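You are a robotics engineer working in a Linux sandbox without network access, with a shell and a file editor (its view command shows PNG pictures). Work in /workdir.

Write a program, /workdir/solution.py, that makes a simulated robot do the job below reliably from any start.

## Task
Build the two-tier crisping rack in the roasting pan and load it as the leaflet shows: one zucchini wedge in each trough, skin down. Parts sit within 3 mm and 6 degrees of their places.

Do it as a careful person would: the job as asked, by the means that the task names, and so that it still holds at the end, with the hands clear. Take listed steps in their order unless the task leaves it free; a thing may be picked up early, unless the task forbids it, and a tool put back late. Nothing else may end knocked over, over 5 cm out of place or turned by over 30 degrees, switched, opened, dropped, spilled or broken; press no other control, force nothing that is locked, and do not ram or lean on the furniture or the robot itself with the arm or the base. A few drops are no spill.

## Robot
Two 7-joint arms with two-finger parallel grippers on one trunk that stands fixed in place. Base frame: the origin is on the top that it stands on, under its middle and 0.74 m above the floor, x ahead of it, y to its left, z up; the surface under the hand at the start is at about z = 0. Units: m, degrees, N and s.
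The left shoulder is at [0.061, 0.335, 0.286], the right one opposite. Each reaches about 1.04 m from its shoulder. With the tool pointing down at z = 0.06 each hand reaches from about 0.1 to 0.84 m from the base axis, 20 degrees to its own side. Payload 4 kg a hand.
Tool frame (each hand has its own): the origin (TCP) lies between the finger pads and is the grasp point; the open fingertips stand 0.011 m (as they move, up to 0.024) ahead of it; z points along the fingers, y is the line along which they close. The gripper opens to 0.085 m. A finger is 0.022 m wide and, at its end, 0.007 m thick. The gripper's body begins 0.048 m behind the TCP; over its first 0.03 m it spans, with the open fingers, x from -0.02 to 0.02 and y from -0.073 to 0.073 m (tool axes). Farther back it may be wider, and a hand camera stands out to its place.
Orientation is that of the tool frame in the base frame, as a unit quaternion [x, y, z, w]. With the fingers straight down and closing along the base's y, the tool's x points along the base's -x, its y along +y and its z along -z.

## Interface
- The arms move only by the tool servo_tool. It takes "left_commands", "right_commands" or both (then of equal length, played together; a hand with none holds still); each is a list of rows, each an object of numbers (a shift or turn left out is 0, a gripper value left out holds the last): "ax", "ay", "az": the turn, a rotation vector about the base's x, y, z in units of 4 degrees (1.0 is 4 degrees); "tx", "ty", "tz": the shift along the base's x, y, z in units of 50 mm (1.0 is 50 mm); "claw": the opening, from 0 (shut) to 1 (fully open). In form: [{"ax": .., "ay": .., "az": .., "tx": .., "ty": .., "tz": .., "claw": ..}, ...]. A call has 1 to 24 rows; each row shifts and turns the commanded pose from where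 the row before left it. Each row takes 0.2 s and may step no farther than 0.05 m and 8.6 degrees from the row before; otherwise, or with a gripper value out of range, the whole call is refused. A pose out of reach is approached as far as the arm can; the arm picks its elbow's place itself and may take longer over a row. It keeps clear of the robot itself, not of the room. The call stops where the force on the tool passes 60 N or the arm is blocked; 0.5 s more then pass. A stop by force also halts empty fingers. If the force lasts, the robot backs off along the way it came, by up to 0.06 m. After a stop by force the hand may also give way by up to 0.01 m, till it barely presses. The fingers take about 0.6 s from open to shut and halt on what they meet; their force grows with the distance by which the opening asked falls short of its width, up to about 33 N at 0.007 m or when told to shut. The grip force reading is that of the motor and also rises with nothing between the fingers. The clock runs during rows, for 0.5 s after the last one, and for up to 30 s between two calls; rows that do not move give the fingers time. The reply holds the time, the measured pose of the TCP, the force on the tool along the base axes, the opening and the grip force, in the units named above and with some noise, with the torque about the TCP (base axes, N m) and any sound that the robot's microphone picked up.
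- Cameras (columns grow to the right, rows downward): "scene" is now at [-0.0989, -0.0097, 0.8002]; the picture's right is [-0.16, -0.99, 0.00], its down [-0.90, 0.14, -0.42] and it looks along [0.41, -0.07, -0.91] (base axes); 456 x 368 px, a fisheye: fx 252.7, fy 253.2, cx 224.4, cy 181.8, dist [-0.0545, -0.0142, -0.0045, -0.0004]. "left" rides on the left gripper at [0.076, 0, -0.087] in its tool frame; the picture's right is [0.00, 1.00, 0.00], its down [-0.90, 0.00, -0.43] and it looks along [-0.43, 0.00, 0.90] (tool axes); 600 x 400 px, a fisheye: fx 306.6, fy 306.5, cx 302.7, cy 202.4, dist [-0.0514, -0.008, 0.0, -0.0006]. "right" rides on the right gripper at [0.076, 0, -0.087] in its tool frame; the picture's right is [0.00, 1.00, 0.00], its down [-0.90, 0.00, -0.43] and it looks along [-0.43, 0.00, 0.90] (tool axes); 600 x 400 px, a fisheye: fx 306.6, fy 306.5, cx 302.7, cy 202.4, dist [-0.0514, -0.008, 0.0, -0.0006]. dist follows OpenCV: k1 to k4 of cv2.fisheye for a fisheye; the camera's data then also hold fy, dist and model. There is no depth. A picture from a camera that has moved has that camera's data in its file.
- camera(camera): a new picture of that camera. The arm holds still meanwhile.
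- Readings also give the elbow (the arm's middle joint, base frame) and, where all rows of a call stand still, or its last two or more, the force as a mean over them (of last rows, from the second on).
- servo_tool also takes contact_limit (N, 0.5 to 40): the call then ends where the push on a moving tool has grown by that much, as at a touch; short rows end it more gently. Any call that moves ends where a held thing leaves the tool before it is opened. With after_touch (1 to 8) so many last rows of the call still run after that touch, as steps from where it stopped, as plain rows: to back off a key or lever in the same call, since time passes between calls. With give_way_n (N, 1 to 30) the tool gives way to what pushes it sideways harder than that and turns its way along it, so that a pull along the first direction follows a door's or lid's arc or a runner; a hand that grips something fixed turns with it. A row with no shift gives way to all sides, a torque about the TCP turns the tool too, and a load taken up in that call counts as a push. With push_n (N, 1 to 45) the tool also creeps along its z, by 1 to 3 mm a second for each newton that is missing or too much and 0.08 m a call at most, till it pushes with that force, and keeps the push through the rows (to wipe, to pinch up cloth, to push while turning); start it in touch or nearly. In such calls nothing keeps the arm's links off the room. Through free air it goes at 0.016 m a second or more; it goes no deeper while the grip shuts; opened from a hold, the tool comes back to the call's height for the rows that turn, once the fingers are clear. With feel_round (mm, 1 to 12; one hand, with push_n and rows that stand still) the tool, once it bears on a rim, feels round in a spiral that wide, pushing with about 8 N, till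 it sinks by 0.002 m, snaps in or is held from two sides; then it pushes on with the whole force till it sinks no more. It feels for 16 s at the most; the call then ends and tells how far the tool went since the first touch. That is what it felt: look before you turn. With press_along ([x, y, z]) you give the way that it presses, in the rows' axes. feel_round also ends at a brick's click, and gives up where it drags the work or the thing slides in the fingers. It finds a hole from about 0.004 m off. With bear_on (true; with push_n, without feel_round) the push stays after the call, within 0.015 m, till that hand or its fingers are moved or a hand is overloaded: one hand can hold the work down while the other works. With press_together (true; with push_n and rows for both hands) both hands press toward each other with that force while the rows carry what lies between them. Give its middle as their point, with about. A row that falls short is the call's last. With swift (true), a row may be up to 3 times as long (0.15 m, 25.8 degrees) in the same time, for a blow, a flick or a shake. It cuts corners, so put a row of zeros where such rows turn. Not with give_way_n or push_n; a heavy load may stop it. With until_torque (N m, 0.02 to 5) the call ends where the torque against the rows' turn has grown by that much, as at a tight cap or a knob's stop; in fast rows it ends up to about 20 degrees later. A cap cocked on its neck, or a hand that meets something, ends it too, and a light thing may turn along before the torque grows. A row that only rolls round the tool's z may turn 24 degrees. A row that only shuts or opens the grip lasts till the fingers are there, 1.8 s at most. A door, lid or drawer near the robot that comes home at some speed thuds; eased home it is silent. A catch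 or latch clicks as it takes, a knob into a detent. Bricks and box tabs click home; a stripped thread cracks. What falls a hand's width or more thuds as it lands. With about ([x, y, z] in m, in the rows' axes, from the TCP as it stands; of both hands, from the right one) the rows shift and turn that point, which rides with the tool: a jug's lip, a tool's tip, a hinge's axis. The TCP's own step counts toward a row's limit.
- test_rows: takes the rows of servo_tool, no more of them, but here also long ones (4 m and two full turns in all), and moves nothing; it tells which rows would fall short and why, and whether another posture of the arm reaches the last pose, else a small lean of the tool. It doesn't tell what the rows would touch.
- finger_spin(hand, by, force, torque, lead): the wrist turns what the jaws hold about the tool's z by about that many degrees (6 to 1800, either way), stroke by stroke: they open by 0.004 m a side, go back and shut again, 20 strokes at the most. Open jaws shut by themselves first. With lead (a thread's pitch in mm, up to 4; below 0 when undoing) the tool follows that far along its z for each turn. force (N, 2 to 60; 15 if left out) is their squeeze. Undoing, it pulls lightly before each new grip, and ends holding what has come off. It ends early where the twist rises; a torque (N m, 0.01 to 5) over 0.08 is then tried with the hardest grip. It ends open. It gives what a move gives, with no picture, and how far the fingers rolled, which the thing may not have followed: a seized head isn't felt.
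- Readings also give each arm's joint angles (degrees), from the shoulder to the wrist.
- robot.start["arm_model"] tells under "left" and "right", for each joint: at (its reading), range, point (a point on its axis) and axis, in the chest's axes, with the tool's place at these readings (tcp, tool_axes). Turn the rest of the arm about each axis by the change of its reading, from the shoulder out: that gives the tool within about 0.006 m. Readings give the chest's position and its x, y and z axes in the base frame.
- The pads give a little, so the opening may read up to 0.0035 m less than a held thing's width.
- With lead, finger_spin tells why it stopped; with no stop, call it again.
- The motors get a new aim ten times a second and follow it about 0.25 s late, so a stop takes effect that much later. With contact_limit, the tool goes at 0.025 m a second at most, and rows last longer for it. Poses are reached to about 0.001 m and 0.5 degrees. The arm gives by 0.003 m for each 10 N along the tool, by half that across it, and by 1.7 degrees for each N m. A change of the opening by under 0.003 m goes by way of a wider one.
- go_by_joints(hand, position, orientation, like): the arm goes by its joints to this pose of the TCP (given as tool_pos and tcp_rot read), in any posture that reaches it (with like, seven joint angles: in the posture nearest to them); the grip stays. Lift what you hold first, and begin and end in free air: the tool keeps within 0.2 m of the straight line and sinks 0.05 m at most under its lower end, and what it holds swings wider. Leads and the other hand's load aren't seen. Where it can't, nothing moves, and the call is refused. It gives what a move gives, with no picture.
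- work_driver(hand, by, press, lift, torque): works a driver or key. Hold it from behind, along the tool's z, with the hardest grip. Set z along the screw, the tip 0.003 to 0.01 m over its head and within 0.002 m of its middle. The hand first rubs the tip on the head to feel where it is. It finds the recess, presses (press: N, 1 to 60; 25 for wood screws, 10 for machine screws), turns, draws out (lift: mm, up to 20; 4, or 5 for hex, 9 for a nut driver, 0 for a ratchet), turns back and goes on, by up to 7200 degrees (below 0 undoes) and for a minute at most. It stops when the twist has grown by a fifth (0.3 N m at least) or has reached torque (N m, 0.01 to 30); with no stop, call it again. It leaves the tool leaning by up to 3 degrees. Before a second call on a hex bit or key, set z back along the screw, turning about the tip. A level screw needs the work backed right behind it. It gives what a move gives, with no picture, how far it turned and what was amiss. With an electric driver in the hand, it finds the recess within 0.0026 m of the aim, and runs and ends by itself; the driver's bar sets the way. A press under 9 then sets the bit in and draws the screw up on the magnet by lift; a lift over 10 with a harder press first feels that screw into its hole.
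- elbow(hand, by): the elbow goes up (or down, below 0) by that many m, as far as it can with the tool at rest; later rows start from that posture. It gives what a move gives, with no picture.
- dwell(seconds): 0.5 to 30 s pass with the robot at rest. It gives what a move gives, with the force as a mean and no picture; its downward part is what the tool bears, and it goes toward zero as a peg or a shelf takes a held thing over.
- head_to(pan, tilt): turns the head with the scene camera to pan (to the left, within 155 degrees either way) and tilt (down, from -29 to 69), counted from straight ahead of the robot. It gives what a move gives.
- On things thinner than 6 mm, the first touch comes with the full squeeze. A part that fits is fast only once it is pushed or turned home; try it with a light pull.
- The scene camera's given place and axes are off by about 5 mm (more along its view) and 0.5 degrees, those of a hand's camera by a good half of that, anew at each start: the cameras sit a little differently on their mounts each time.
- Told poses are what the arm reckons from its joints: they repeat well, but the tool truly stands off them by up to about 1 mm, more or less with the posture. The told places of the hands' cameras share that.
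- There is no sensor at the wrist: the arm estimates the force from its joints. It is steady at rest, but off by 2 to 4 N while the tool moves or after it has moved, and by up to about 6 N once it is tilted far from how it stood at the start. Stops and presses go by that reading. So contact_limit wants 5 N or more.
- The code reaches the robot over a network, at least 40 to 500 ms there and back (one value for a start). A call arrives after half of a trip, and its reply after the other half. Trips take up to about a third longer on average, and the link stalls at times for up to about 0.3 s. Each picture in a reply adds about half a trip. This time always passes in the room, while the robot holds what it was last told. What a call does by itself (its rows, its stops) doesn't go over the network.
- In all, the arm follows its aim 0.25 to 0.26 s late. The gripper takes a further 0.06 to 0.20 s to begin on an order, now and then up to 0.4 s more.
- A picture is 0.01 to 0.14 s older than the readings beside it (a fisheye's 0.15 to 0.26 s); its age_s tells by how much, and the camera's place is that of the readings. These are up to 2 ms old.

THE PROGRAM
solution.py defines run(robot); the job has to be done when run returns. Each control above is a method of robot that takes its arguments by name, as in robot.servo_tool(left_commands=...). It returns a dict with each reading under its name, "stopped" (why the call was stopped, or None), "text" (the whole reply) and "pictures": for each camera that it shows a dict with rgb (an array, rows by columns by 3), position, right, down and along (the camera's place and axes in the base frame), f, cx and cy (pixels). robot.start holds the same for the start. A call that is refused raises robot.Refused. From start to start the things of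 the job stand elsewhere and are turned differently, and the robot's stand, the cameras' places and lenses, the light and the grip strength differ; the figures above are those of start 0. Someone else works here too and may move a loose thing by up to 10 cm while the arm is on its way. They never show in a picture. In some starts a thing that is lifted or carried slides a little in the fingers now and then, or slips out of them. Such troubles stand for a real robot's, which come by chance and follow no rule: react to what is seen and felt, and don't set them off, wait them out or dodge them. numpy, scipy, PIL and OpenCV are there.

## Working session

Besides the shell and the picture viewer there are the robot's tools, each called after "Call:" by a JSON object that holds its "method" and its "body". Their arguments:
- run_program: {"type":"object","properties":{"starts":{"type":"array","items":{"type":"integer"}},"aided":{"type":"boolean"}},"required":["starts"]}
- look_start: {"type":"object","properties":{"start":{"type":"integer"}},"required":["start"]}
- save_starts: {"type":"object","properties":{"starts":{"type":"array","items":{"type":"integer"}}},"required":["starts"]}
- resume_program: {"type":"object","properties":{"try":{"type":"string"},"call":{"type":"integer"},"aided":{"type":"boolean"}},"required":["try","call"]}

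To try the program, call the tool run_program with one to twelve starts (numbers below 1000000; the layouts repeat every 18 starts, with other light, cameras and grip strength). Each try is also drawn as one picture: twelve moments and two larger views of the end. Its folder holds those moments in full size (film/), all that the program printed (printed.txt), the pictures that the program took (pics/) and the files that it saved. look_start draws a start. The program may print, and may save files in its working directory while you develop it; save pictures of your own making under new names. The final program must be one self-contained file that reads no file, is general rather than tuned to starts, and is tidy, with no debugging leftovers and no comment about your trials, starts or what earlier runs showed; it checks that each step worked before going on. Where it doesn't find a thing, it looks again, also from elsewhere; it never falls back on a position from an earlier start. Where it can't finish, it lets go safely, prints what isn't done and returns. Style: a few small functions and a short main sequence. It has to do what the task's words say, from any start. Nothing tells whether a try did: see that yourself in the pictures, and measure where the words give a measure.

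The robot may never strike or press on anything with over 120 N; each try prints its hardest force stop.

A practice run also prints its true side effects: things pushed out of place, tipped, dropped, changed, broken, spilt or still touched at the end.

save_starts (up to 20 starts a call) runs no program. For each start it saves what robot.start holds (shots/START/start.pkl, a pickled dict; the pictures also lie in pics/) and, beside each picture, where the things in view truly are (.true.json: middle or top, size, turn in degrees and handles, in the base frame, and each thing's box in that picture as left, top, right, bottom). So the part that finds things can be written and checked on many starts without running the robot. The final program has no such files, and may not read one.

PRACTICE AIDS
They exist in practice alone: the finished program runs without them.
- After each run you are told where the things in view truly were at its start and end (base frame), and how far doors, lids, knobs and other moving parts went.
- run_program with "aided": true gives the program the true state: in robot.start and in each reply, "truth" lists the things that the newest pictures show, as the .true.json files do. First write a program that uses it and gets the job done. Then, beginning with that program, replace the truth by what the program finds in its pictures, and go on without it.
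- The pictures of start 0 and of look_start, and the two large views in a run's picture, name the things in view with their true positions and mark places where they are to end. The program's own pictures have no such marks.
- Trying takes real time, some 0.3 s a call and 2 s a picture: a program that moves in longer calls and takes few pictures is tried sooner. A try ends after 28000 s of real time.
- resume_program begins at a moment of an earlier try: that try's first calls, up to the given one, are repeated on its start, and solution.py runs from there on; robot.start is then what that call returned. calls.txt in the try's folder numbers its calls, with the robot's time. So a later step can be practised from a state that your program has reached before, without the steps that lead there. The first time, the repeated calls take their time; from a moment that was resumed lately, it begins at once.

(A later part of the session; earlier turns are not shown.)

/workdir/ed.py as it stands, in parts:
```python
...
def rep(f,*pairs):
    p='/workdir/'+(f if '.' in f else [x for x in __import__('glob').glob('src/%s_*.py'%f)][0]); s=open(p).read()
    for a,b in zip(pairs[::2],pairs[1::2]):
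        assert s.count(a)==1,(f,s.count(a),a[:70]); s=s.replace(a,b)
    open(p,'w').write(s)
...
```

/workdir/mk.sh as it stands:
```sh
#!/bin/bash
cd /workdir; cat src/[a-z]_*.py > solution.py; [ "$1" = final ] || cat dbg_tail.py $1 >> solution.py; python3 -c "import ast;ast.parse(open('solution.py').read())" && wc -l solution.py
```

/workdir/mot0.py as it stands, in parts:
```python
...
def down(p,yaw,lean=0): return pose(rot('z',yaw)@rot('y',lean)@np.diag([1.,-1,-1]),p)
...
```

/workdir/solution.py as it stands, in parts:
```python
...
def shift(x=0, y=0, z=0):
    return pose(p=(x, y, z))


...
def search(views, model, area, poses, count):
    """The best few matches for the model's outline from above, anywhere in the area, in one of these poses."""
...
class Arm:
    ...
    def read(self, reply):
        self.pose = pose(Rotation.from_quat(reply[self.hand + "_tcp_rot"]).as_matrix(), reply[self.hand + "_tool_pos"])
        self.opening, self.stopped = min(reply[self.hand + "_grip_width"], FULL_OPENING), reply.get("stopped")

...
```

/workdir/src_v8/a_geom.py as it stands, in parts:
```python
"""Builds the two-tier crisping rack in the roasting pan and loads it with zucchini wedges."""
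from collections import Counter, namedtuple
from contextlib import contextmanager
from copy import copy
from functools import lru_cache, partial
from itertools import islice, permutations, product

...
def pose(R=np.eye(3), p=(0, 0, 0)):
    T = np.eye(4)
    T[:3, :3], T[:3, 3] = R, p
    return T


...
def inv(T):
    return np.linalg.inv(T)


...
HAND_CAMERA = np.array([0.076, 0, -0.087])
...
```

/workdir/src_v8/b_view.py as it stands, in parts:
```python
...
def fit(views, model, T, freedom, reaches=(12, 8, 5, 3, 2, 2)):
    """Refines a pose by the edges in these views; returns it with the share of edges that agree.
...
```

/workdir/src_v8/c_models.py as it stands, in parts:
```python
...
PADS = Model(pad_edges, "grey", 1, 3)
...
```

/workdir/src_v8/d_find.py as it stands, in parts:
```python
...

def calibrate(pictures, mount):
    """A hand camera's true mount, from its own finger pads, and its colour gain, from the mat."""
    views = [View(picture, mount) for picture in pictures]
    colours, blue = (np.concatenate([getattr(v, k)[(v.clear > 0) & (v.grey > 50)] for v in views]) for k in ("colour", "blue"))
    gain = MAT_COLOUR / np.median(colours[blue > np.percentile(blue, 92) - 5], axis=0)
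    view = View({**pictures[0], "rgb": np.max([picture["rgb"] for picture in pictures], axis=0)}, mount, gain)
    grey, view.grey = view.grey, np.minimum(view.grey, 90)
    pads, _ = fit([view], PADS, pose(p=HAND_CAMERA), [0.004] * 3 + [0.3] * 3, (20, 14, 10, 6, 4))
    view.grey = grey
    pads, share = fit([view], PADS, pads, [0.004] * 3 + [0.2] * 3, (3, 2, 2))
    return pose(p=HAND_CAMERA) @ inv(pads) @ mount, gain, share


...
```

```bash
cd /workdir && cat src/i_job.py; cat dbg_tail.py
```

```text
# ---------------------------------------------------------------- moving one part

IN_HAND = {"tray": (0.003, 0.0005, 0.003, 1, 3, 0.4), "post": None, "wedge": (0.003, 0.0005, 0.003, 0, 3, 0.4)}
OVERTRAVEL = {"tray": 0.004, "post": 0.016, "wedge": 0}
SEATED = {"tray": (0.002, 0.002, 0.0007, 0.3, 0.3, 1), "wedge": (0.003, 0.001, 0.0007, 5, 1, 2)}
CARRY_HEIGHT = 0.135
PLACE_HOVER = 0.04


def find_again(cell, part, views):
    if not cell.update(part, views):
        cell.doubts.append(part.pose)
        raise Trouble(f"the {part.model.name} is not where it was")


def approach(cell, arm, part, grip, aim):
    """Comes to hover over a part and measures it on the way; aim() tells where the tool is to go."""
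    cell.park(but=arm)
    arm.rise()
    cell.aimed = aim()
    arm.go(overhead(arm.hand, shift(z=grip.hover) @ cell.aimed @ shift(z=-0.08), TRAVEL_HEIGHT))
    arm.grip(FULL_OPENING)
    views = [arm.look()]
    for thing in cell.things:
        reach = {PLATTER.name: 0.2, WEDGE.name: 0.11, POST.name: 0.11}.get(thing.model.name, 0)
        if thing is not part and not thing.base and apart(thing.pose, part.pose) < reach:
            cell.update(thing, views)
    find_again(cell, part, views)
    arm.grip(grip.opening)
    cell.aimed = aim()
    arm.slide(shift(z=grip.hover) @ cell.aimed)
    find_again(cell, part, views + [arm.look()])
    cell.aimed = aim()
    arm.slide(shift(z=grip.hover - 0.005) @ cell.aimed)
    return cell.aimed


def check_held(cell, arm, part, views=()):
    name = part.model.name
    if abs(arm.opening - GRIPS[name].width) > 0.003 or (views and not cell.update(part, views, IN_HAND[name])):
        raise Trouble(f"the {name} slipped in the fingers")


def close_on(cell, arm, part, tool):
    """Lowers the fingers round a part, narrowed if they land on something beside it, and shuts them."""
    grip = GRIPS[part.model.name]
    if arm.lower(tool, 0.002) > 0.003:
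        arm.withdraw(shift(z=0.002) @ arm.pose)
        arm.grip(grip.width + 0.0005)
        if arm.lower(tool, 0.002) > 0.003:
            raise Trouble(f"the fingers landed on something beside the {part.model.name}")
    arm.grip(grip.squeeze)
    if arm.opening < 0.003:
        cell.doubts.append(part.pose)
    check_held(cell, arm, part)


def lift(cell, arm, part, origin):
    part.put(origin, arm)
    if part.model is not FALLEN:
        part.local[1, 3] = 0
    arm.taken = part, origin, arm.pose
    arm.rise(CARRY_HEIGHT + arm.pose[2, 3] - lowest(part.balls()))
    check_held(cell, arm, part)


def pick_up(cell, move):
    """Takes the part, choosing the grip anew with each closer look; returns the move as it then stands."""
    arm, part = move.arm, move.part

    def aim():
        nonlocal move
        move = plan(cell, [arm], [part], [move.seat], move.turned @ move.grasp)
        if not move.arm:
            raise NoRoom(f"there is no room to take the {part.model.name}")
        return move.turned @ move.grasp

    close_on(cell, arm, part, approach(cell, arm, part, GRIPS[part.model.name], aim))
    lift(cell, arm, part, move.turned)
    return move


def carry(arm, part, tool):
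    """Brings a held part to high above the tool pose and a little behind it, where the camera sees past it."""
    height = CARRY_HEIGHT + tool[2, 3] - lowest(moved(tool @ part.local, part.model.balls))
    arm.rise(height)
    arm.sweep(overhead(arm.hand, tool @ shift(x=-0.04), height))


def set_down(cell, move):
    """Carries the part to its seat, measuring both on the way, and lets go once it is down."""
    arm, part, seat = move.arm, move.part, move.seat
    guide = seat.base and (cell.pan if seat.model is TRAY else seat.base.part)

    def tool():
        return seat.tool(move.placed @ inv(part.local))

    def measure(views):
        check_held(cell, arm, part, views[-1:])
        if guide and not cell.update(guide, views):
            raise Trouble(f"the {guide.model.name} is not where it was")
        if effort(cell, arm, tool(), GRIPS[part.model.name].release, cell.obstacles(arm, [part]), 0.003) == np.inf:
            raise Trouble(f"the {part.model.name} has slid too far in the fingers")

    carry(arm, part, tool())
    views = [arm.look()]
    measure(views)
    for _ in range(3):
        arm.slide(seat.above(tool(), PLACE_HOVER))
        measure(views + [arm.look()])
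        arm.slide(seat.above(tool(), PLACE_HOVER - 0.005))
        if arm.lower(tool(), OVERTRAVEL[part.model.name]) < (0.003 if guide else 0.012):
            break
        arm.withdraw(seat.above(arm.pose, 0.02))
    else:
        raise Trouble(f"the {part.model.name} would not go into its place")
    arm.grip(GRIPS[part.model.name].release)
    seat.take(part, seat.pose)
    arm.taken = None
    arm.withdraw(seat.above(arm.pose, 0.07))


def check_seated(cell, seat, views):
    if seat.model is POST and (T := find_in_socket(views, seat.pose)) is not None:
        seat.take(seat.part, T)
    elif seat.model is POST or not cell.update(seat.part, views, SEATED[seat.model.name], 2 if seat.model is TRAY else 1):
        cell.vacate(seat)
        raise Trouble(f"the {seat.name} is not in its place")


def transfer(cell, move):
    move = pick_up(cell, move)
    set_down(cell, move)
    if move.seat.base:
        move.arm.grip(FULL_OPENING)
        views = [move.arm.look()]
        if move.seat.model is not TRAY:
            cell.update(move.seat.base.part, views)
        check_seated(cell, move.seat, views)


def push(cell, shove):
    """Slides a part where it lies: by its handle, its ridge or its end."""
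    arm, part, grip = shove.arm, shove.part, shove.grip
    tool = approach(cell, arm, part, grip, lambda: squared(cell, part) @ shove.grasp)
    start = squared(cell, part)
    if arm.lower(tool, 0.001) > 0.005:
        raise Trouble(f"the fingers landed on something beside the {part.model.name}")
    if arm.stopped:
        arm.slide(shift(z=0.0015) @ arm.pose)
    arm.grip(grip.squeeze)
    end = start @ shove.way @ inv(start) @ arm.pose
    raised = at_height(arm.pose, end[2, 3])
    arm.follow(steps(arm.pose, raised, 0.002) + steps(raised, end, 0.002, 2), contact_limit=10)
    arm.home_in(end)
    arm.grip(grip.release)
    part.put(start @ shove.way, part.base)
    arm.withdraw(shift(z=0.07) @ arm.pose)
    part.shoves += 1
    arm.grip(FULL_OPENING)
    find_again(cell, part, [arm.look()])


def put_back(cell, arm, part, origin, tool):
    """Returns a held part to where it was taken from, the same way up if the hand has room for that."""
    if effort(cell, arm, origin @ inv(part.local), GRIPS[part.model.name].release, cell.obstacles(arm, [part]), 0.003) < np.inf:
        tool = origin @ inv(part.local)
    carry(arm, part, tool)
    arm.slide(shift(z=0.06) @ tool)
    arm.lower(tool, 0.003)


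def lay_down(cell, arm):
    """Lays the wedge that an arm has freed on its spare place."""
    part, place, _ = arm.taken
    cell.park(but=arm)
    check_held(cell, arm, part)
    put_back(cell, arm, *arm.taken)
    arm.grip(GRIPS["wedge"].opening)
    part.put(place, None)
    arm.taken, part.in_cloth = None, 0.0


def pin_cloth(helper, pin):
    """Presses the cloth down with both fingertips and keeps it so."""
    helper.grip(PIN_OPENING)
    helper.go(overhead(helper.hand, pin @ shift(z=-0.2), TRAVEL_HEIGHT))
    helper.slide(pin @ shift(z=-0.08))
    helper.follow(steps(helper.pose, pin, 0.004), contact_limit=10)
    helper.servo([{}] * 8, push_n=12, bear_on=True)
    helper.check_at(pin, 0.025)


def draw_out(cell, draw):
    """Pulls a stuck wedge out of the cloth and lays it on a bare spot."""
    arm, helper, part, grip = draw.arm, draw.helper, draw.part, GRIPS["wedge"]
    place = spare_place(cell, arm, part, draw.grasp)
    close_on(cell, arm, part, approach(cell, arm, part, grip, lambda: footprint(part) @ draw.grasp))
    start = footprint(part)
    pin_cloth(helper, start @ draw.pin)
    part.put(start, arm)
    for way in PULL:
        arm.slide(start @ way @ draw.grasp, 0.003)
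    arm.taken = part, place, place @ draw.grasp
    helper.withdraw(helper.pose @ shift(z=-0.12))
    lay_down(cell, arm)


def restore_cloth(cell):
    """Draws the heap of cloth back to where it lay, if freeing a wedge has dragged it off."""
    home, cell.cloth_home = cell.cloth_home, None
    arm, above = plan_pinching(cell, cell.arms, home, home)
    cell.park(but=arm)
    for _ in range(3):
        arm.grip(FULL_OPENING)
        arm.rise()
        arm.go(overhead(arm.hand, above, 0.3))
        here = heap_middle(find_cloth([arm.look()], [home - 0.25, home + 0.25]), home)
        if np.hypot(*(here - home)) < 0.02:
            return
        _, tool = plan_pinching(cell, [arm], here, home)
        arm.go(overhead(arm.hand, tool, TRAVEL_HEIGHT))
        arm.slide(shift(z=0.08) @ tool)
        arm.follow(steps(arm.pose, tool, 0.005), contact_limit=8)
        arm.grip(0)
        arm.follow(steps(arm.pose, shift(*home - here, 0.01) @ arm.pose, 0.006), contact_limit=15)
    arm.grip(FULL_OPENING)


def hand_over(cell, handover):
    """Turns a fallen wedge skin down by passing it from hand to hand, and lays it on a bare spot."""
    arm, helper, part, taken = handover.arm, handover.helper, handover.part, handover.taken
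    tool = approach(cell, arm, part, GRIPS[FALLEN.name], lambda: squared(cell, part) @ handover.grasp)
    close_on(cell, arm, part, tool)
    lift(cell, arm, part, squared(cell, part))
    arm.rise(HANDOVER[2])
    arm.sweep(handover.shown @ handover.grasp)
    helper.grip(FULL_OPENING)
    helper.go(part.pose @ taken @ shift(z=-0.12))
    part.model, views = WEDGE, []
    place = spare_place(cell, helper, part, taken)
    for gap in (0.09, 0.055):
        helper.slide(part.pose @ taken @ shift(z=-gap))
        views.append(helper.look())
        find_again(cell, part, views)
    helper.grip(PIN_OPENING)
    helper.slide(part.pose @ taken, 0.005)
    helper.grip(GRIPS["wedge"].squeeze)
    check_held(cell, helper, part)
    arm.grip(PIN_OPENING)
    part.put(helper.pose @ inv(taken), helper)
    arm.taken, helper.taken = None, (part, place, place @ taken)
    arm.withdraw(arm.pose @ shift(z=-0.1))
    lay_down(cell, helper)


def let_go(cell):
    """Empties both hands and lifts them clear."""
    for arm in cell.arms:
        if arm.taken and arm.opening > GRIPS[arm.taken[0].model.name].squeeze + 0.001:
            put_back(cell, arm, *arm.taken)
        arm.grip(min(arm.opening + 0.006, FULL_OPENING))
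        arm.taken, cell.things = None, [thing for thing in cell.things if thing.base is not arm]
        arm.rise()


# ---------------------------------------------------------------- the job

MOST_SETBACKS, MOST_MOVES, MOST_CORRECTIONS = 5, 40, 4
GOOD_FIT = {"tray": 0.5, "post": 1, "wedge": 0.62}
ACTIONS = {Move: transfer, Shove: push, Draw: draw_out, Handover: hand_over}


def choose_inspector(cell):
    """The arm, and its turn over the pan, that best sees both tiers."""
    def cost(choice):
        arm, yaw = choice
        return sum(effort(cell, arm, T, FULL_OPENING, cell.obstacles(arm, []))
                   for (seat,) in cell.stages[::3] for T in inspection_poses(seat, yaw))

    return min(product(cell.arms, (0, 180)), key=cost)


def inspection_poses(seat, yaw):
    return [seat.ideal @ pointing_down((0, y, 0.16), yaw) for y in (-0.115, 0.115)]


def inspect(cell):
    """Measures the topmost tray and its load against the pan.

    The upper tray hides the pan's rim, so it is measured by the same arm against the pan as that arm saw it before."""
    seats = cell.top_seats()
    known = cell.gauge is not None and apart(cell.gauge, cell.pan.pose) < 0.005 and angle_between(cell.gauge, cell.pan.pose) < 2
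    if not known:
        cell.inspector = choose_inspector(cell)
    arm, yaw = cell.inspector
    tools, views = inspection_poses(seats[0], yaw), []
    cell.park(but=arm)
    arm.rise()
    arm.grip(FULL_OPENING)
    arm.go(overhead(arm.hand, tools[0], TRAVEL_HEIGHT))
    for T in tools:
        arm.slide(T)
        views.append(arm.look())
    if known and seats[0].base.part is not cell.pan:
        cell.pan.put(cell.gauge, None)
    else:
        find_again(cell, cell.pan, views)
        cell.gauge = cell.pan.pose
    for seat in seats:
        check_seated(cell, seat, sorted(views, key=lambda view: -apart(view.camera, seat.pose)))


def straighten(cell):
    """Corrects the seated parts that are in view till all sit well; an empty tray or a post that can't be shoved is to be set anew."""
    corrections = Counter()
    while cell.top_seats():
        inspect(cell)
        poor = [seat for seat in cell.top_seats()
                if seat.misfit() > GOOD_FIT[seat.model.name] and corrections[seat] < MOST_CORRECTIONS]
        if not poor:
            return
        for seat in poor[:1] if poor[0].model is TRAY else poor:
            shove = plan_correction(cell, seat)
            corrections[seat] += 1
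            if shove.cost < np.inf:
                push(cell, shove)
            elif seat.model is not WEDGE and seat.misfit() > 1 and not any(other.part for other in cell.seats if other.base is seat):
                return cell.vacate(seat)


def perform(cell, step):
    """Carries out a step; the grip of one that fails is shunned from then on."""
    try:
        ACTIONS[type(step)](cell, step)
    except Trouble as trouble:
        cell.failed_picks.append(cell.aimed)
        if not isinstance(trouble, NoRoom):
            raise


def build(cell):
    cell.survey()
    due = True
    for _ in range(MOST_MOVES):
        if due and not cell.strays():
            straighten(cell)
            due = False
        if cell.cloth_home is not None and all(part.in_cloth < TOUCHES_CLOTH for part in cell.loose()):
            restore_cloth(cell)
        seats = cell.next_seats()
        if not seats:
            return
        step = plan_next(cell, seats)
        if cell.cloth_home is None and step.part.in_cloth >= TOUCHES_CLOTH:
            cell.cloth_home = heap_middle(cell.cloth, step.part.pose[:2, 3])
        perform(cell, step)
        due = due or all(seat.part for seat in seats)
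    raise Trouble("the rack is taking too many moves")


def attempt(step, cell):
    try:
        step(cell)
    except Trouble as trouble:
        print(f"Setback: {trouble}.")
        return False
    return True


def report(cell):
    undone = [f"{seat.name} {'out of place' if seat.part else 'missing'}" for seat in cell.seats
              if not seat.part or seat.misfit() > 1]
    print("Not done: " + "; ".join(undone) + "." if undone else "The rack is built and loaded.")


def run(robot):
    cell, setbacks = Cell(robot), Counter()
    while max(setbacks.values(), default=0) < MOST_SETBACKS and not attempt(build, cell):
        attempt(let_go, cell)
        setbacks[sum(seat.part is not None for seat in cell.seats)] += 1
    attempt(Cell.park, cell)
    report(cell)


# ======== development only
import pickle as _pk, time as _tm, traceback as _tb
_R = None
_N = open('notes.txt', 'w')
def note(*a):
    print('%3d %5.0f' % (_R._n, _R.t), *a, file=_N, flush=True)
class Logged:
    def __init__(s, r):
        s._r = r; s.start = dict(r.start); s.start['pictures'] = {h: r.start.get('pictures', {}).get(h) or r.camera(camera=h)['pictures'][h] for h in SIDE}; s.start.update({k: v for k, v in (r.dwell(seconds=0.5) if 'left_tool_pos' not in r.start else {}).items() if k != 'pictures'}); s.Refused = r.Refused; s._f = open('log.pkl', 'wb'); s._n = 0; s.t = 0; s.truth = []; s._dump('start', {}, r.start)
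    def _dump(s, n, kw, o):
        if isinstance(o, dict):
            s.t = o.get('t', s.t)
            if n == 'camera': s.truth = o.get('truth', [])
            o = dict(o); o['pictures'] = {c: {**p, 'rgb': cv2.imencode('.png', p['rgb'])[1]} for c, p in o.get('pictures', {}).items()}
        _pk.dump((n, kw, o), s._f); s._f.flush()
    def __getattr__(s, n):
        def f(**kw):
            s._n += 1
            try: o = getattr(s._r, n)(**kw)
            except s.Refused as e:
                s._dump(n, kw, str(e)); note('REFUSED', n, str(e)[:90]); raise
            s._dump(n, kw, o); s.latest = o
            if o.get('stopped') and 'contact_limit' not in kw: note('STOP', n, o['stopped'])
            for h in SIDE:
                if h + '_elbow' in o and n in ('servo_tool', 'go_by_joints') and (h + '_commands' in kw or kw.get('hand') == h):
                    T = pose(Rotation.from_quat(o[h + '_tcp_rot']).as_matrix(), o[h + '_tool_pos'])
                    d = np.linalg.norm(arm_at(h, solve_arm(h, T))[1][7, :3] - o[h + '_elbow'])
                    if d > 0.08 and abs(d - s.__dict__.get('_d', 0)) > 0.04: note('elbow off %.2f' % d, h, n, o[h + '_elbow']); s._d = d
            return o
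        return f
_TN = {'tray': ('trough tray', 0.024), 'post': ('rack post', 0), 'wedge': ('zucchini wedge', 0.0145), 'fallen wedge': ('zucchini wedge', 0.0145), 'roasting pan': ('roasting pan', 0.012)}
def _vs(thing):
    if thing.model.name not in _TN: return ''
    name, c = _TN[thing.model.name]; p = apply(thing.pose, Z * c)
    ts = [t for t in _R.truth if t['name'] == name]
    if not ts: return ''
    t = min(ts, key=lambda t: np.linalg.norm(p - t['centre']))
    return 'err %s tilt %.0f/%s' % (((p - t['centre']) * 1000).round(1).tolist(), tilt_of(thing.pose), t['tilt'])
def _wrap(owner, name, after):
    g = globals() if owner is None else None
    f = g[name] if g else getattr(owner, name)
    def w(*a, **k):
        r = f(*a, **k); after(r, *a, **k); return r
    if g: g[name] = w
    else: setattr(owner, name, w)
_U = open('fits.pkl', 'wb')
def _update(cell, thing, views, freedom=None, last=1, _f=Cell.update):
    before = thing.pose; r = _f(cell, thing, views, freedom, last)
    d = inv(before) @ thing.pose
    note('  fit', thing.model.name, 'held' if thing.base in cell.arms else '', len(views), '%.2f' % thing.share, 'OK' if r else 'NO', (d[:3, 3] * 1000).round(1).tolist(), rotation_between(np.eye(4), d).round(1).tolist(), _vs(thing))
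    _pk.dump(dict(n=_R._n, name=thing.model.name, before=before, after=thing.pose, share=thing.share, ok=r, held=thing.base in cell.arms, freedom=freedom, views=[(v.n, v.camera, v.gain, v.tool, v.opening) for v in views],
                  things=[(t.model.name, t.pose, bool(t.base)) for t in cell.things]), _U); _U.flush()
    return r
Cell.update = _update
def _snap(arm, _f=Arm.snap):
    p, T, w = _f(arm); p['n'] = _R._n; return p, T, w
Arm.snap = _snap
def _view(r, arm, picture, tool, opening): r.n, r.gain, r.tool, r.opening = picture['n'], arm.gain, tool, opening
_wrap(Arm, 'view', _view)
_wrap(Arm, 'lower', lambda r, arm, T, b: note('  lower gap %.1f' % (r * 1000), 'touch' if arm.stopped else '', 'xy', ((arm.pose - T)[:2, 3] * 1000).round(1).tolist(), _R.latest[arm.hand + '_contact_force']))
_wrap(Arm, 'grip', lambda r, arm, w: w < 0.034 and note('  grip %.3f -> %.4f' % (w, arm.opening), _R.latest[arm.hand + '_grasp_force']))
def _ident(r, cell, views, *a):
    note('found', ' '.join('%s%s%.2f' % (t.model.name[:2], 'L' if tilt_of(t.pose) > 35 else 'S%d_' % (100 * t.in_cloth) * int(t.in_cloth > 0.2), t.share) for t in cell.things))
    _pk.dump(dict(n=_R._n, name='survey', views=[(v.n, v.camera, v.gain, v.tool, v.opening) for v in views], edges=(cell.right_edge, cell.left_edge), things=[(t.model.name, t.pose, bool(t.base)) for t in cell.things]), _U); _U.flush()
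_wrap(Cell, 'identify', _ident)
def _pick(cell, move, _f=pick_up):
    T = move.turned @ move.grasp
    note('PICK', move.part.model.name, move.arm.hand, 'cost %.1f' % move.cost, move.part.pose[:3, 3].round(3).tolist(), 'yaw %.0f lean %.0f off %.0f' % (yaw_of(T), tilt_of(move.grasp), apply(move.grasp, Z * 0.023)[0] * 1000), '->', move.seat.name, move.seat.offset[:2, 3].tolist()); return _f(cell, move)
pick_up = _pick
def _push(cell, s, _f=push):
    note('SHOVE', s.part.model.name, s.arm.hand, 'seated' if s.part.base else 'loose', 'open %.3f' % s.grip.opening, s.part.pose[:3, 3].round(3).tolist(), (s.way[:3, 3] * 1000).round(1).tolist(), round(yaw_of(s.way))); return _f(cell, s)
push = _push
def _draw(cell, d, _f=draw_out):
    note('DRAW', d.arm.hand, 'cost %.1f' % d.cost, d.part.pose[:3, 3].round(3).tolist(), 'yaw %.0f lean %.0f helper %.0f' % (yaw_of(d.part.pose), tilt_of(d.grasp), tilt_of(d.pin))); return _f(cell, d)
ACTIONS[Shove], ACTIONS[Draw] = _push, _draw
def _seated(cell, seat, views, _f=check_seated):
    _f(cell, seat, views)
    note('SEATED' if len(views) == 1 else ' insp', seat.name, 'misfit %.2f' % seat.misfit(), (seat.error()[:3, 3] * 1000).round(1).tolist(), rotation_between(np.eye(4), seat.error()).round(1).tolist())
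check_seated = _seated
def _back(*a, _f=put_back): note('PUTBACK'); return _f(*a)
put_back = _back
def _init(s, m): note('TROUBLE', m); Exception.__init__(s, m)
Trouble.__init__ = _init
def run(robot, _f=run):
    global _R
    _R = Logged(robot)
    _f(_R)
    note('END')
def _hand(cell, d, _f=hand_over):
    note('HANDOVER', d.arm.hand, 'cost %.1f' % d.cost, d.part.pose[:3, 3].round(3).tolist(), 'yaw %.0f' % yaw_of(d.part.pose)); return _f(cell, d)
ACTIONS[Handover] = _hand
def _hm(c, n, _f=heap_middle):
    r = _f(c, n); note('HEAP', r.round(3).tolist(), [t['centre'] for t in _R.truth if 'shirt' in t['name']]); return r
heap_middle = _hm
```

```bash
cd /workdir && ls runs/058_start74 | head -20; head -c 1500 runs/058_start74/calls.txt; ls runs/058_start74/pics | head -5; du -sh runs; df -h . | tail -1; python3 -m pyflakes --version; cat ed.py
```

```text
calls.txt
film
film.png
fits.pkl
log.pkl
notes.txt
pics
printed.txt
solution.py
1 1.2 s head_to
2 1.3 s camera
3 12.3 s go_by_joints
4 13.4 s servo_tool
5 17.7 s go_by_joints
6 18.9 s dwell
7 19.0 s camera
8 21.4 s go_by_joints
9 22.6 s dwell
10 22.8 s camera
11 24.7 s go_by_joints
12 25.8 s dwell
13 26.0 s camera
14 28.4 s go_by_joints
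15 29.6 s dwell
16 29.8 s camera
17 31.7 s go_by_joints
18 32.9 s dwell
19 33.0 s camera
20 34.9 s go_by_joints
21 36.1 s dwell
22 36.3 s camera
23 39.6 s go_by_joints
24 40.7 s servo_tool
25 46.6 s go_by_joints
26 47.8 s dwell
27 47.9 s camera
28 49.8 s go_by_joints
29 51.0 s dwell
30 51.1 s camera
31 53.3 s go_by_joints
32 54.5 s dwell
33 54.6 s camera
34 57.4 s go_by_joints
35 58.6 s dwell
36 58.8 s camera
37 61.3 s go_by_joints
38 62.5 s dwell
39 62.6 s camera
40 64.5 s go_by_joints
41 65.8 s dwell
42 65.9 s camera
43 68.3 s go_by_joints
44 69.4 s dwell
45 69.6 s camera
46 71.5 s go_by_joints
47 72.7 s dwell
48 72.8 s camera
49 74.7 s go_by_joints
50 75.8 s dwell
51 76.0 s camera
52 78.0 s go_by_joints
53 79.2 s dwell
54 79.3 s camera
55 81.2 s go_by_joints
56 82.4 s dwell
57 82.5 s camera
58 84.5 s go_by_joints
59 85.6 s dwell
60 85.8 s camera
61 107.2 s go_by_joints
62 108.2 s servo_tool
63 109.4 s dwell
64 109.6 s camera
65 111.3 s servo_tool
66 113.0 s servo_tool
67 114.1 s dwell
68 114.3 s camera
69 115.5 s servo_tool
70 117.8 s servo_tool
71 119.7 s servo_tool
72 121.1 s servo_tool
73 123.4 s servo_tool
74 127.6 s servo_tool
75 128.8 s dwell
76 129.0 s camera
77 130.7 s servo_tool
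78 131.8 s dwell
79 132.0 s cam000_left.json
000_left.png
000_right.json
000_right.png
000_scene.json
6.8G	runs
/dev/vda        252G  8.4G   73G  11% /
import sys
def rep(f,*pairs):
    p='/workdir/'+(f if '.' in f else [x for x in __import__('glob').glob('src/%s_*.py'%f)][0]); s=open(p).read()
    for a,b in zip(pairs[::2],pairs[1::2]):
        assert s.count(a)==1,(f,s.count(a),a[:70]); s=s.replace(a,b)
    open(p,'w').write(s)
def cut(f,start,end,new):
    "replace from start up to (not including) end; end None = to the file's end"
    p='/workdir/'+(f if '.' in f else [x for x in __import__('glob').glob('src/%s_*.py'%f)][0]); s=open(p).read()
    assert s.count(start)==1,(f,s.count(start),start); i=s.index(start); j=len(s) if end is None else s.index(end,i+1)
    open(p,'w').write(s[:i]+new+s[j:])
python3.13: No module named pyflakes
```

```bash
cd /workdir && ./mk.sh final && python3 - <<'E'
import ast,re,collections
src=open('solution.py').read(); t=ast.parse(src)
names=collections.Counter(n.id for n in ast.walk(t) if isinstance(n,ast.Name) and isinstance(n.ctx,ast.Load))
attrs=collections.Counter(n.attr for n in ast.walk(t) if isinstance(n,ast.Attribute) and isinstance(n.ctx,ast.Load))
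for n in ast.walk(t):
    if isinstance(n,(ast.FunctionDef,ast.ClassDef)) and not names[n.name] and not attrs[n.name]: print('unused def',n.name)
    if isinstance(n,ast.Name) and isinstance(n.ctx,ast.Store) and not names[n.id]: print('unused name',n.id,n.lineno)
    if isinstance(n,ast.Attribute) and isinstance(n.ctx,ast.Store) and not attrs[n.attr]: print('unused attr',n.attr,n.lineno)
    if isinstance(n,(ast.Import,ast.ImportFrom)):
        for a in n.names:
            if not names[a.asname or a.name]: print('unused import',a.name)
    if isinstance(n,ast.FunctionDef):
        used={m.id for m in ast.walk(n) if isinstance(m,ast.Name) and isinstance(m.ctx,ast.Load)}
        for a in n.args.args:
            if a.arg not in used: print('unused arg',n.name,a.arg)
        for m in ast.walk(n):
            if isinstance(m,ast.Name) and isinstance(m.ctx,ast.Store) and m.id not in used and m.id!='_': print('unused local',n.name,m.id)
print(max(map(len,src.split('\n'))))
E
```

```text
1780 solution.py
unused arg pad_edges eye
unused arg tray_edges eye
unused arg platter_edges eye
unused arg leaflet_edges eye
unused def run
unused def __init__
unused def __init__
unused def __init__
unused def __init__
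unused def __init__
unused name _ 548
unused name _ 725
unused name _ 1505
unused name _ 1611
unused name _ 1742
unused attr green 217
unused attr cold 219
unused attr tint 221
unused attr metal 222
unused name _ 501
unused name _ 675
unused name _ 806
unused name _ 1029
unused name _ 1572
unused name _ 600
unused name _ 633
unused name _ 633
unused name _ 1618
unused name _ 678
unused name _ 871
unused name _ 1031
unused name _ 1378
unused name _ 871
unused name _ 871
135
```

```bash
cd /workdir && cat > e22.py <<'E'
from ed import *
rep('a','"""Builds the two-tier crisping rack in the roasting pan and loads it with zucchini wedges."""',
'''"""Builds the two-tier crisping rack in the roasting pan and loads it with zucchini wedges.

The hand cameras survey the mat, and the outlines of the parts are fitted to the pictures. Part by part, the easiest hand and grip
are chosen; the part is measured before it is taken, in the hand and once it is down. Each finished stage is measured against the
pan and corrected. After a setback the hands are emptied and the mat is surveyed anew.
"""''')
rep('d','''    pads, share = fit([view], PADS, pads, [0.004] * 3 + [0.2] * 3, (3, 2, 2))
    return pose(p=HAND_CAMERA) @ inv(pads) @ mount, gain, share''','''    pads, _ = fit([view], PADS, pads, [0.004] * 3 + [0.2] * 3, (3, 2, 2))
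    return pose(p=HAND_CAMERA) @ inv(pads) @ mount, gain''') if 'def calibrate' in open('src/d_find.py').read() else None
E
grep -n "def calibrate\|def search\|for T, _ in search\|self.gain, _" src/*.py
```

```text
src/d_find.py:8:def calibrate(pictures, mount):
src/d_find.py:44:def search(views, model, area, poses, count):
src/e_scene.py:123:    for T, _ in search(views, marker or model, area, poses, count):
src/f_arm.py:132:            self.mount, self.gain, _ = calibrate([picture for picture, _, _ in shots], self.mount)
```

```bash
cd /workdir && cat >> e22.py <<'E'
rep('d','found.append((shift(*points[i, j, :2]) @ poses[which[i, j]], float(best[i, j])))','found.append(shift(*points[i, j, :2]) @ poses[which[i, j]])')
rep('e','for T, _ in search(views','for T in search(views')
rep('f','self.mount, self.gain, _ = calibrate','self.mount, self.gain = calibrate')
rep('i','''    except Trouble as trouble:
        print(f"Setback''','''    except (Trouble, ValueError, cv2.error) as trouble:
        print(f"Setback''')
E
python3 e22.py && ./mk.sh final && grep -n "search(" solution.py && python3 -c "import solution" && rm -rf src_v9 && cp -r src src_v9 && md5sum solution.py
```

```text
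1785 solution.py
535:def search(views, model, area, poses, count):
680:    for T in search(views, marker or model, area, poses, count):
1b31a470ac67fc20b5349f1f5fa86de7  solution.py
```

Call:
{"method": "run_program", "body": {"starts": [114,116,120,121]}}

```text
start 114: the program ran to its end; ended at 975 s after 598 calls; force stops 0; side effects: none; picture: runs/059_start114/film.png
truly, at the start (base frame, m): roasting pan middle [0.31, -0.125, 0.012], turned -90.0 degrees; trough tray middle [0.28, -0.45, 0.036], turned -90.0 degrees; zucchini wedge middle [0.243, 0.324, 0.023], turned -157.0 degrees; zucchini wedge middle [0.169, 0.226, 0.025], turned 108.0 degrees; zucchini wedge middle [0.479, 0.157, 0.015], turned 173.0 degrees; zucchini wedge middle [0.162, 0.096, 0.023], turned 46.0 degrees; trough tray middle [0.418, -0.45, 0.036], turned -90.0 degrees; zucchini wedge middle [0.384, 0.255, 0.028], turned -89.0 degrees; zucchini wedge middle [0.379, 0.321, 0.015], turned 83.0 degrees; zucchini wedge middle [0.432, -0.079, 0.015], turned -174.0 degrees; zucchini wedge middle [0.381, 0.096, 0.028], turned -92.0 degrees; rack post middle [0.125, -0.161, 0.037], turned -169.0 degrees; rack post middle [0.164, -0.345, 0.037], turned 116.0 degrees; rack post middle [0.116, -0.417, 0.037], turned 162.0 degrees; rack post middle [0.199, -0.297, 0.037], turned -88.0 degrees; leaflet middle [0.61, -0.125, 0.133], turned -90.0 degrees
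truly, at the end (base frame, m): roasting pan middle [0.31, -0.125, 0.012], turned -90.0 degrees; trough tray middle [0.31, -0.124, 0.09], turned -90.0 degrees; zucchini wedge middle [0.311, -0.161, 0.088], turned -90.0 degrees; zucchini wedge middle [0.31, -0.037, 0.088], turned 90.0 degrees; zucchini wedge middle [0.31, -0.088, 0.088], turned 90.0 degrees; zucchini wedge middle [0.311, -0.089, 0.026], turned -90.0 degrees; trough tray middle [0.31, -0.125, 0.028], turned -90.0 degrees; zucchini wedge middle [0.311, -0.038, 0.026], turned -90.0 degrees; zucchini wedge middle [0.31, -0.212, 0.088], turned 90.0 degrees; zucchini wedge middle [0.309, -0.162, 0.026], turned -90.0 degrees; zucchini wedge middle [0.31, -0.214, 0.026], turned -90.0 degrees; rack post middle [0.262, -0.245, 0.043], turned 131.0 degrees; rack post middle [0.358, -0.005, 0.043], turned -34.0 degrees; rack post middle [0.358, -0.245, 0.043], turned 161.0 degrees; rack post middle [0.262, -0.005, 0.043], turned -148.0 degrees; orange t-shirt middle [0.282, 0.436, 0.032], its own corners (two of the hem, then the upper outer ends) [[0.361, 0.44, 0.001], [0.289, 0.432, 0.001], [0.233, 0.534, 0.001], [0.337, 0.359, 0.001]], the middle of its top edge [0.198, 0.459, 0.005], 21% lying open
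The rack is built and loaded.

start 116: the program ran to its end; ended at 1453 s after 947 calls; force stops 0; side effects: none; picture: runs/059_start116/film.png
truly, at the start (base frame, m): roasting pan middle [0.318, 0.272, 0.012], turned -93.0 degrees; trough tray middle [0.28, -0.05, 0.036], turned -90.0 degrees; zucchini wedge middle [0.299, 0.723, 0.015], turned 96.0 degrees; zucchini wedge middle [0.158, 0.584, 0.023], turned 77.0 degrees; zucchini wedge middle [0.168, 0.503, 0.025], turned 87.0 degrees; zucchini wedge middle [0.457, 0.387, 0.015], turned 151.0 degrees; trough tray middle [0.418, -0.05, 0.036], turned -90.0 degrees; zucchini wedge middle [0.199, 0.654, 0.029], turned 100.0 degrees; zucchini wedge middle [0.383, 0.599, 0.028], turned -94.0 degrees; zucchini wedge middle [0.482, 0.623, 0.015], turned 12.0 degrees; zucchini wedge middle [0.322, 0.521, 0.028], turned 48.0 degrees; rack post middle [0.134, 0.042, 0.037], turned 140.0 degrees; rack post middle [0.192, 0.067, 0.049], turned -76.0 degrees; rack post middle [0.101, -0.089, 0.037], turned -5.0 degrees; rack post middle [0.125, -0.011, 0.037], turned -115.0 degrees; rack board middle [0.33, -0.05, 0.013], turned -90.0 degrees
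truly, at the end (base frame, m): roasting pan middle [0.318, 0.272, 0.012], turned -93.0 degrees; trough tray middle [0.318, 0.271, 0.09], turned -93.0 degrees; zucchini wedge middle [0.317, 0.237, 0.088], turned 87.0 degrees; zucchini wedge middle [0.322, 0.36, 0.088], turned -92.0 degrees; zucchini wedge middle [0.319, 0.308, 0.088], turned 88.0 degrees; zucchini wedge middle [0.322, 0.359, 0.026], turned 87.0 degrees; trough tray middle [0.317, 0.271, 0.028], turned -92.0 degrees; zucchini wedge middle [0.314, 0.185, 0.088], turned 87.0 degrees; zucchini wedge middle [0.314, 0.184, 0.026], turned -92.0 degrees; zucchini wedge middle [0.316, 0.235, 0.026], turned 87.0 degrees; zucchini wedge middle [0.321, 0.307, 0.026], turned 88.0 degrees; rack post middle [0.265, 0.154, 0.043], turned 166.0 degrees; rack post middle [0.36, 0.149, 0.043], turned -17.0 degrees; rack post middle [0.275, 0.394, 0.043], turned 121.0 degrees; orange t-shirt middle [0.282, 0.835, 0.032], its own corners (two of the hem, then the upper outer ends) [[0.361, 0.84, 0.001], [0.289, 0.832, 0.001], [0.232, 0.934, 0.001], [0.338, 0.756, 0.001]], the middle of its top edge [0.198, 0.859, 0.005], 21% lying open; red napkin middle [0.298, -0.318, 0.02], its own corners [[0.263, -0.262, 0.001], [0.216, -0.331, 0.003], [0.271, -0.399, 0.016], [0.41, -0.234, 0.024]], 24% lying open
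Setback: the left hand did not get there: stopped in row 8 (left hand): the held thing left the tool; the commanded pose is now the measured one.
Setback: the post slipped in the fingers.
Setback: the left hand did not get there: stopped in row 8 (left hand): the held thing left the tool; the commanded pose is now the measured one.
Setback: the left hand did not get there: stopped in row 8 (left hand): the held thing left the tool; the commanded pose is now the measured one.
The rack is built and loaded.

start 120: the program ran to its end; ended at 1442 s after 965 calls; force stops 0; side effects: none; picture: runs/059_start120/film.png
truly, at the start (base frame, m): roasting pan middle [0.281, 0.073, 0.012], turned -83.0 degrees; trough tray middle [0.28, -0.25, 0.036], turned -90.0 degrees; zucchini wedge middle [0.348, 0.457, 0.026], turned -22.0 degrees; zucchini wedge middle [0.203, 0.508, 0.015], turned 88.0 degrees; zucchini wedge middle [0.475, 0.507, 0.025], turned 131.0 degrees; zucchini wedge middle [0.318, 0.324, 0.028], turned 94.0 degrees; trough tray middle [0.418, -0.25, 0.036], turned -90.0 degrees; zucchini wedge middle [0.323, 0.554, 0.018], turned 103.0 degrees; zucchini wedge middle [0.492, 0.414, 0.024], turned -90.0 degrees; zucchini wedge middle [0.424, 0.047, 0.015], turned -3.0 degrees; zucchini wedge middle [0.452, 0.356, 0.029], turned -96.0 degrees; rack post middle [0.125, -0.127, 0.037], turned -4.0 degrees; rack post middle [0.436, -0.03, 0.037], turned -115.0 degrees; rack post middle [0.098, 0.028, 0.037], turned -109.0 degrees; rack post middle [0.133, -0.217, 0.037], turned -33.0 degrees; draining platter middle [0.331, 0.374, 0.008], turned -89.0 degrees
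truly, at the end (base frame, m): roasting pan middle [0.281, 0.073, 0.012], turned -83.0 degrees; trough tray middle [0.281, 0.073, 0.09], turned -83.0 degrees; zucchini wedge middle [0.271, 0.161, 0.088], turned -83.0 degrees; zucchini wedge middle [0.278, 0.11, 0.088], turned 97.0 degrees; zucchini wedge middle [0.293, -0.014, 0.026], turned 97.0 degrees; zucchini wedge middle [0.272, 0.16, 0.026], turned 96.0 degrees; trough tray middle [0.281, 0.073, 0.028], turned -83.0 degrees; zucchini wedge middle [0.287, 0.039, 0.088], turned 97.0 degrees; zucchini wedge middle [0.286, 0.038, 0.026], turned -83.0 degrees; zucchini wedge middle [0.277, 0.109, 0.026], turned -83.0 degrees; zucchini wedge middle [0.292, -0.014, 0.088], turned -83.0 degrees; rack post middle [0.343, -0.04, 0.043], turned -4.0 degrees; rack post middle [0.218, 0.186, 0.043], turned -49.0 degrees; rack post middle [0.248, -0.053, 0.043], turned -117.0 degrees; orange t-shirt middle [0.283, 0.633, 0.029], its own corners (two of the hem, then the upper outer ends) [[0.361, 0.64, 0.001], [0.288, 0.632, 0.001], [0.232, 0.734, 0.001], [0.338, 0.548, 0.001]], the middle of its top edge [0.197, 0.659, 0.005], 21% lying open; red napkin middle [0.298, -0.518, 0.02], its own corners [[0.263, -0.462, 0.001], [0.216, -0.531, 0.003], [0.271, -0.599, 0.016], [0.41, -0.434, 0.024]], 24% lying open
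Setback: the left hand did not get there: stopped in row 8 (left hand): the held thing left the tool; the commanded pose is now the measured one.
Setback: the wedge slipped in the fingers.
Setback: the fingers landed on something beside the wedge.
The rack is built and loaded.

start 121: the program ran to its end; ended at 1720 s after 958 calls; force stops 0; side effects: none; picture: runs/059_start121/film.png
truly, at the start (base frame, m): roasting pan middle [0.304, -0.03, 0.012], turned -88.0 degrees; trough tray middle [0.28, -0.35, 0.036], turned -90.0 degrees; zucchini wedge middle [0.139, 0.067, 0.015], turned -1.0 degrees; zucchini wedge middle [0.331, 0.452, 0.027], turned 176.0 degrees; zucchini wedge middle [0.473, 0.253, 0.015], turned 7.0 degrees; zucchini wedge middle [0.434, 0.11, 0.022], turned 170.0 degrees; trough tray middle [0.418, -0.35, 0.036], turned -90.0 degrees; zucchini wedge middle [0.246, 0.339, 0.025], turned -173.0 degrees; zucchini wedge middle [0.407, 0.43, 0.023], turned -152.0 degrees; zucchini wedge middle [0.14, 0.228, 0.015], turned 56.0 degrees; zucchini wedge middle [0.27, 0.216, 0.028], turned -120.0 degrees; rack post middle [0.127, -0.046, 0.037], turned -148.0 degrees; rack post middle [0.101, -0.146, 0.037], turned 125.0 degrees; rack post middle [0.121, -0.441, 0.037], turned 123.0 degrees; rack post middle [0.11, -0.223, 0.037], turned 12.0 degrees; leaflet middle [0.61, -0.025, 0.133], turned -90.0 degrees
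truly, at the end (base frame, m): roasting pan middle [0.304, -0.03, 0.012], turned -88.0 degrees; trough tray middle [0.304, -0.029, 0.09], turned 92.0 degrees; zucchini wedge middle [0.302, 0.007, 0.088], turned -87.0 degrees; zucchini wedge middle [0.306, -0.064, 0.088], turned -88.0 degrees; trough tray middle [0.304, -0.029, 0.028], turned -88.0 degrees; zucchini wedge middle [0.309, -0.117, 0.088], turned 92.0 degrees; zucchini wedge middle [0.307, -0.065, 0.026], turned 92.0 degrees; zucchini wedge middle [0.3, 0.058, 0.088], turned 92.0 degrees; zucchini wedge middle [0.309, -0.117, 0.026], turned 93.0 degrees; rack post middle [0.357, -0.147, 0.043], turned -174.0 degrees; rack post middle [0.261, -0.151, 0.043], turned 104.0 degrees; rack post middle [0.346, 0.093, 0.043], turned -84.0 degrees; rack post middle [0.251, 0.089, 0.043], turned -75.0 degrees; red napkin middle [0.298, -0.618, 0.02], its own corners [[0.263, -0.562, 0.001], [0.216, -0.631, 0.003], [0.271, -0.699, 0.016], [0.41, -0.534, 0.024]], 24% lying open; carrier cover middle [0.375, 0.83, 0.053], turned -90.0 degrees; orange t-shirt middle [0.28, 0.539, 0.023], its own corners (two of the hem, then the upper outer ends) [[0.37, 0.564, 0.002], [0.301, 0.564, 0.002], [0.218, 0.645, 0.001], [0.329, 0.424, 0.001]], the middle of its top edge [0.182, 0.563, 0.005], 25% lying open
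The rack is built and loaded.
```

```bash
cd /workdir; ls runs/059_start116 runs/059_start116/film; python3 -c "
from PIL import Image
for s in (114,116,120,121): print(Image.open(f'runs/059_start{s}/film.png').size)"; cat runs/059_start116/printed.txt | cut -c1-200; cat runs/059_start116/pics/010*.json | head -c 900
```

```text
runs/059_start116:
calls.txt
film
film.png
pics
printed.txt
solution.py

runs/059_start116/film:
00_0s.png
01_44s.png
02_105s.png
03_171s.png
04_239s.png
05_355s.png
06_490s.png
07_674s.png
08_879s.png
09_1084s.png
10_1267s.png
11_1453s.png
(1280, 1000)
(1280, 1000)
(1280, 1000)
(1280, 1000)
Setback: the left hand did not get there: stopped in row 8 (left hand): the held thing left the tool; the commanded pose is now the measured one.
Setback: the post slipped in the fingers.
Setback: the left hand did not get there: stopped in row 8 (left hand): the held thing left the tool; the commanded pose is now the measured one.
Setback: the left hand did not get there: stopped in row 8 (left hand): the held thing left the tool; the commanded pose is now the measured one.
The rack is built and loaded.cat: 'runs/059_start116/pics/010*.json': No such file or directory
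```

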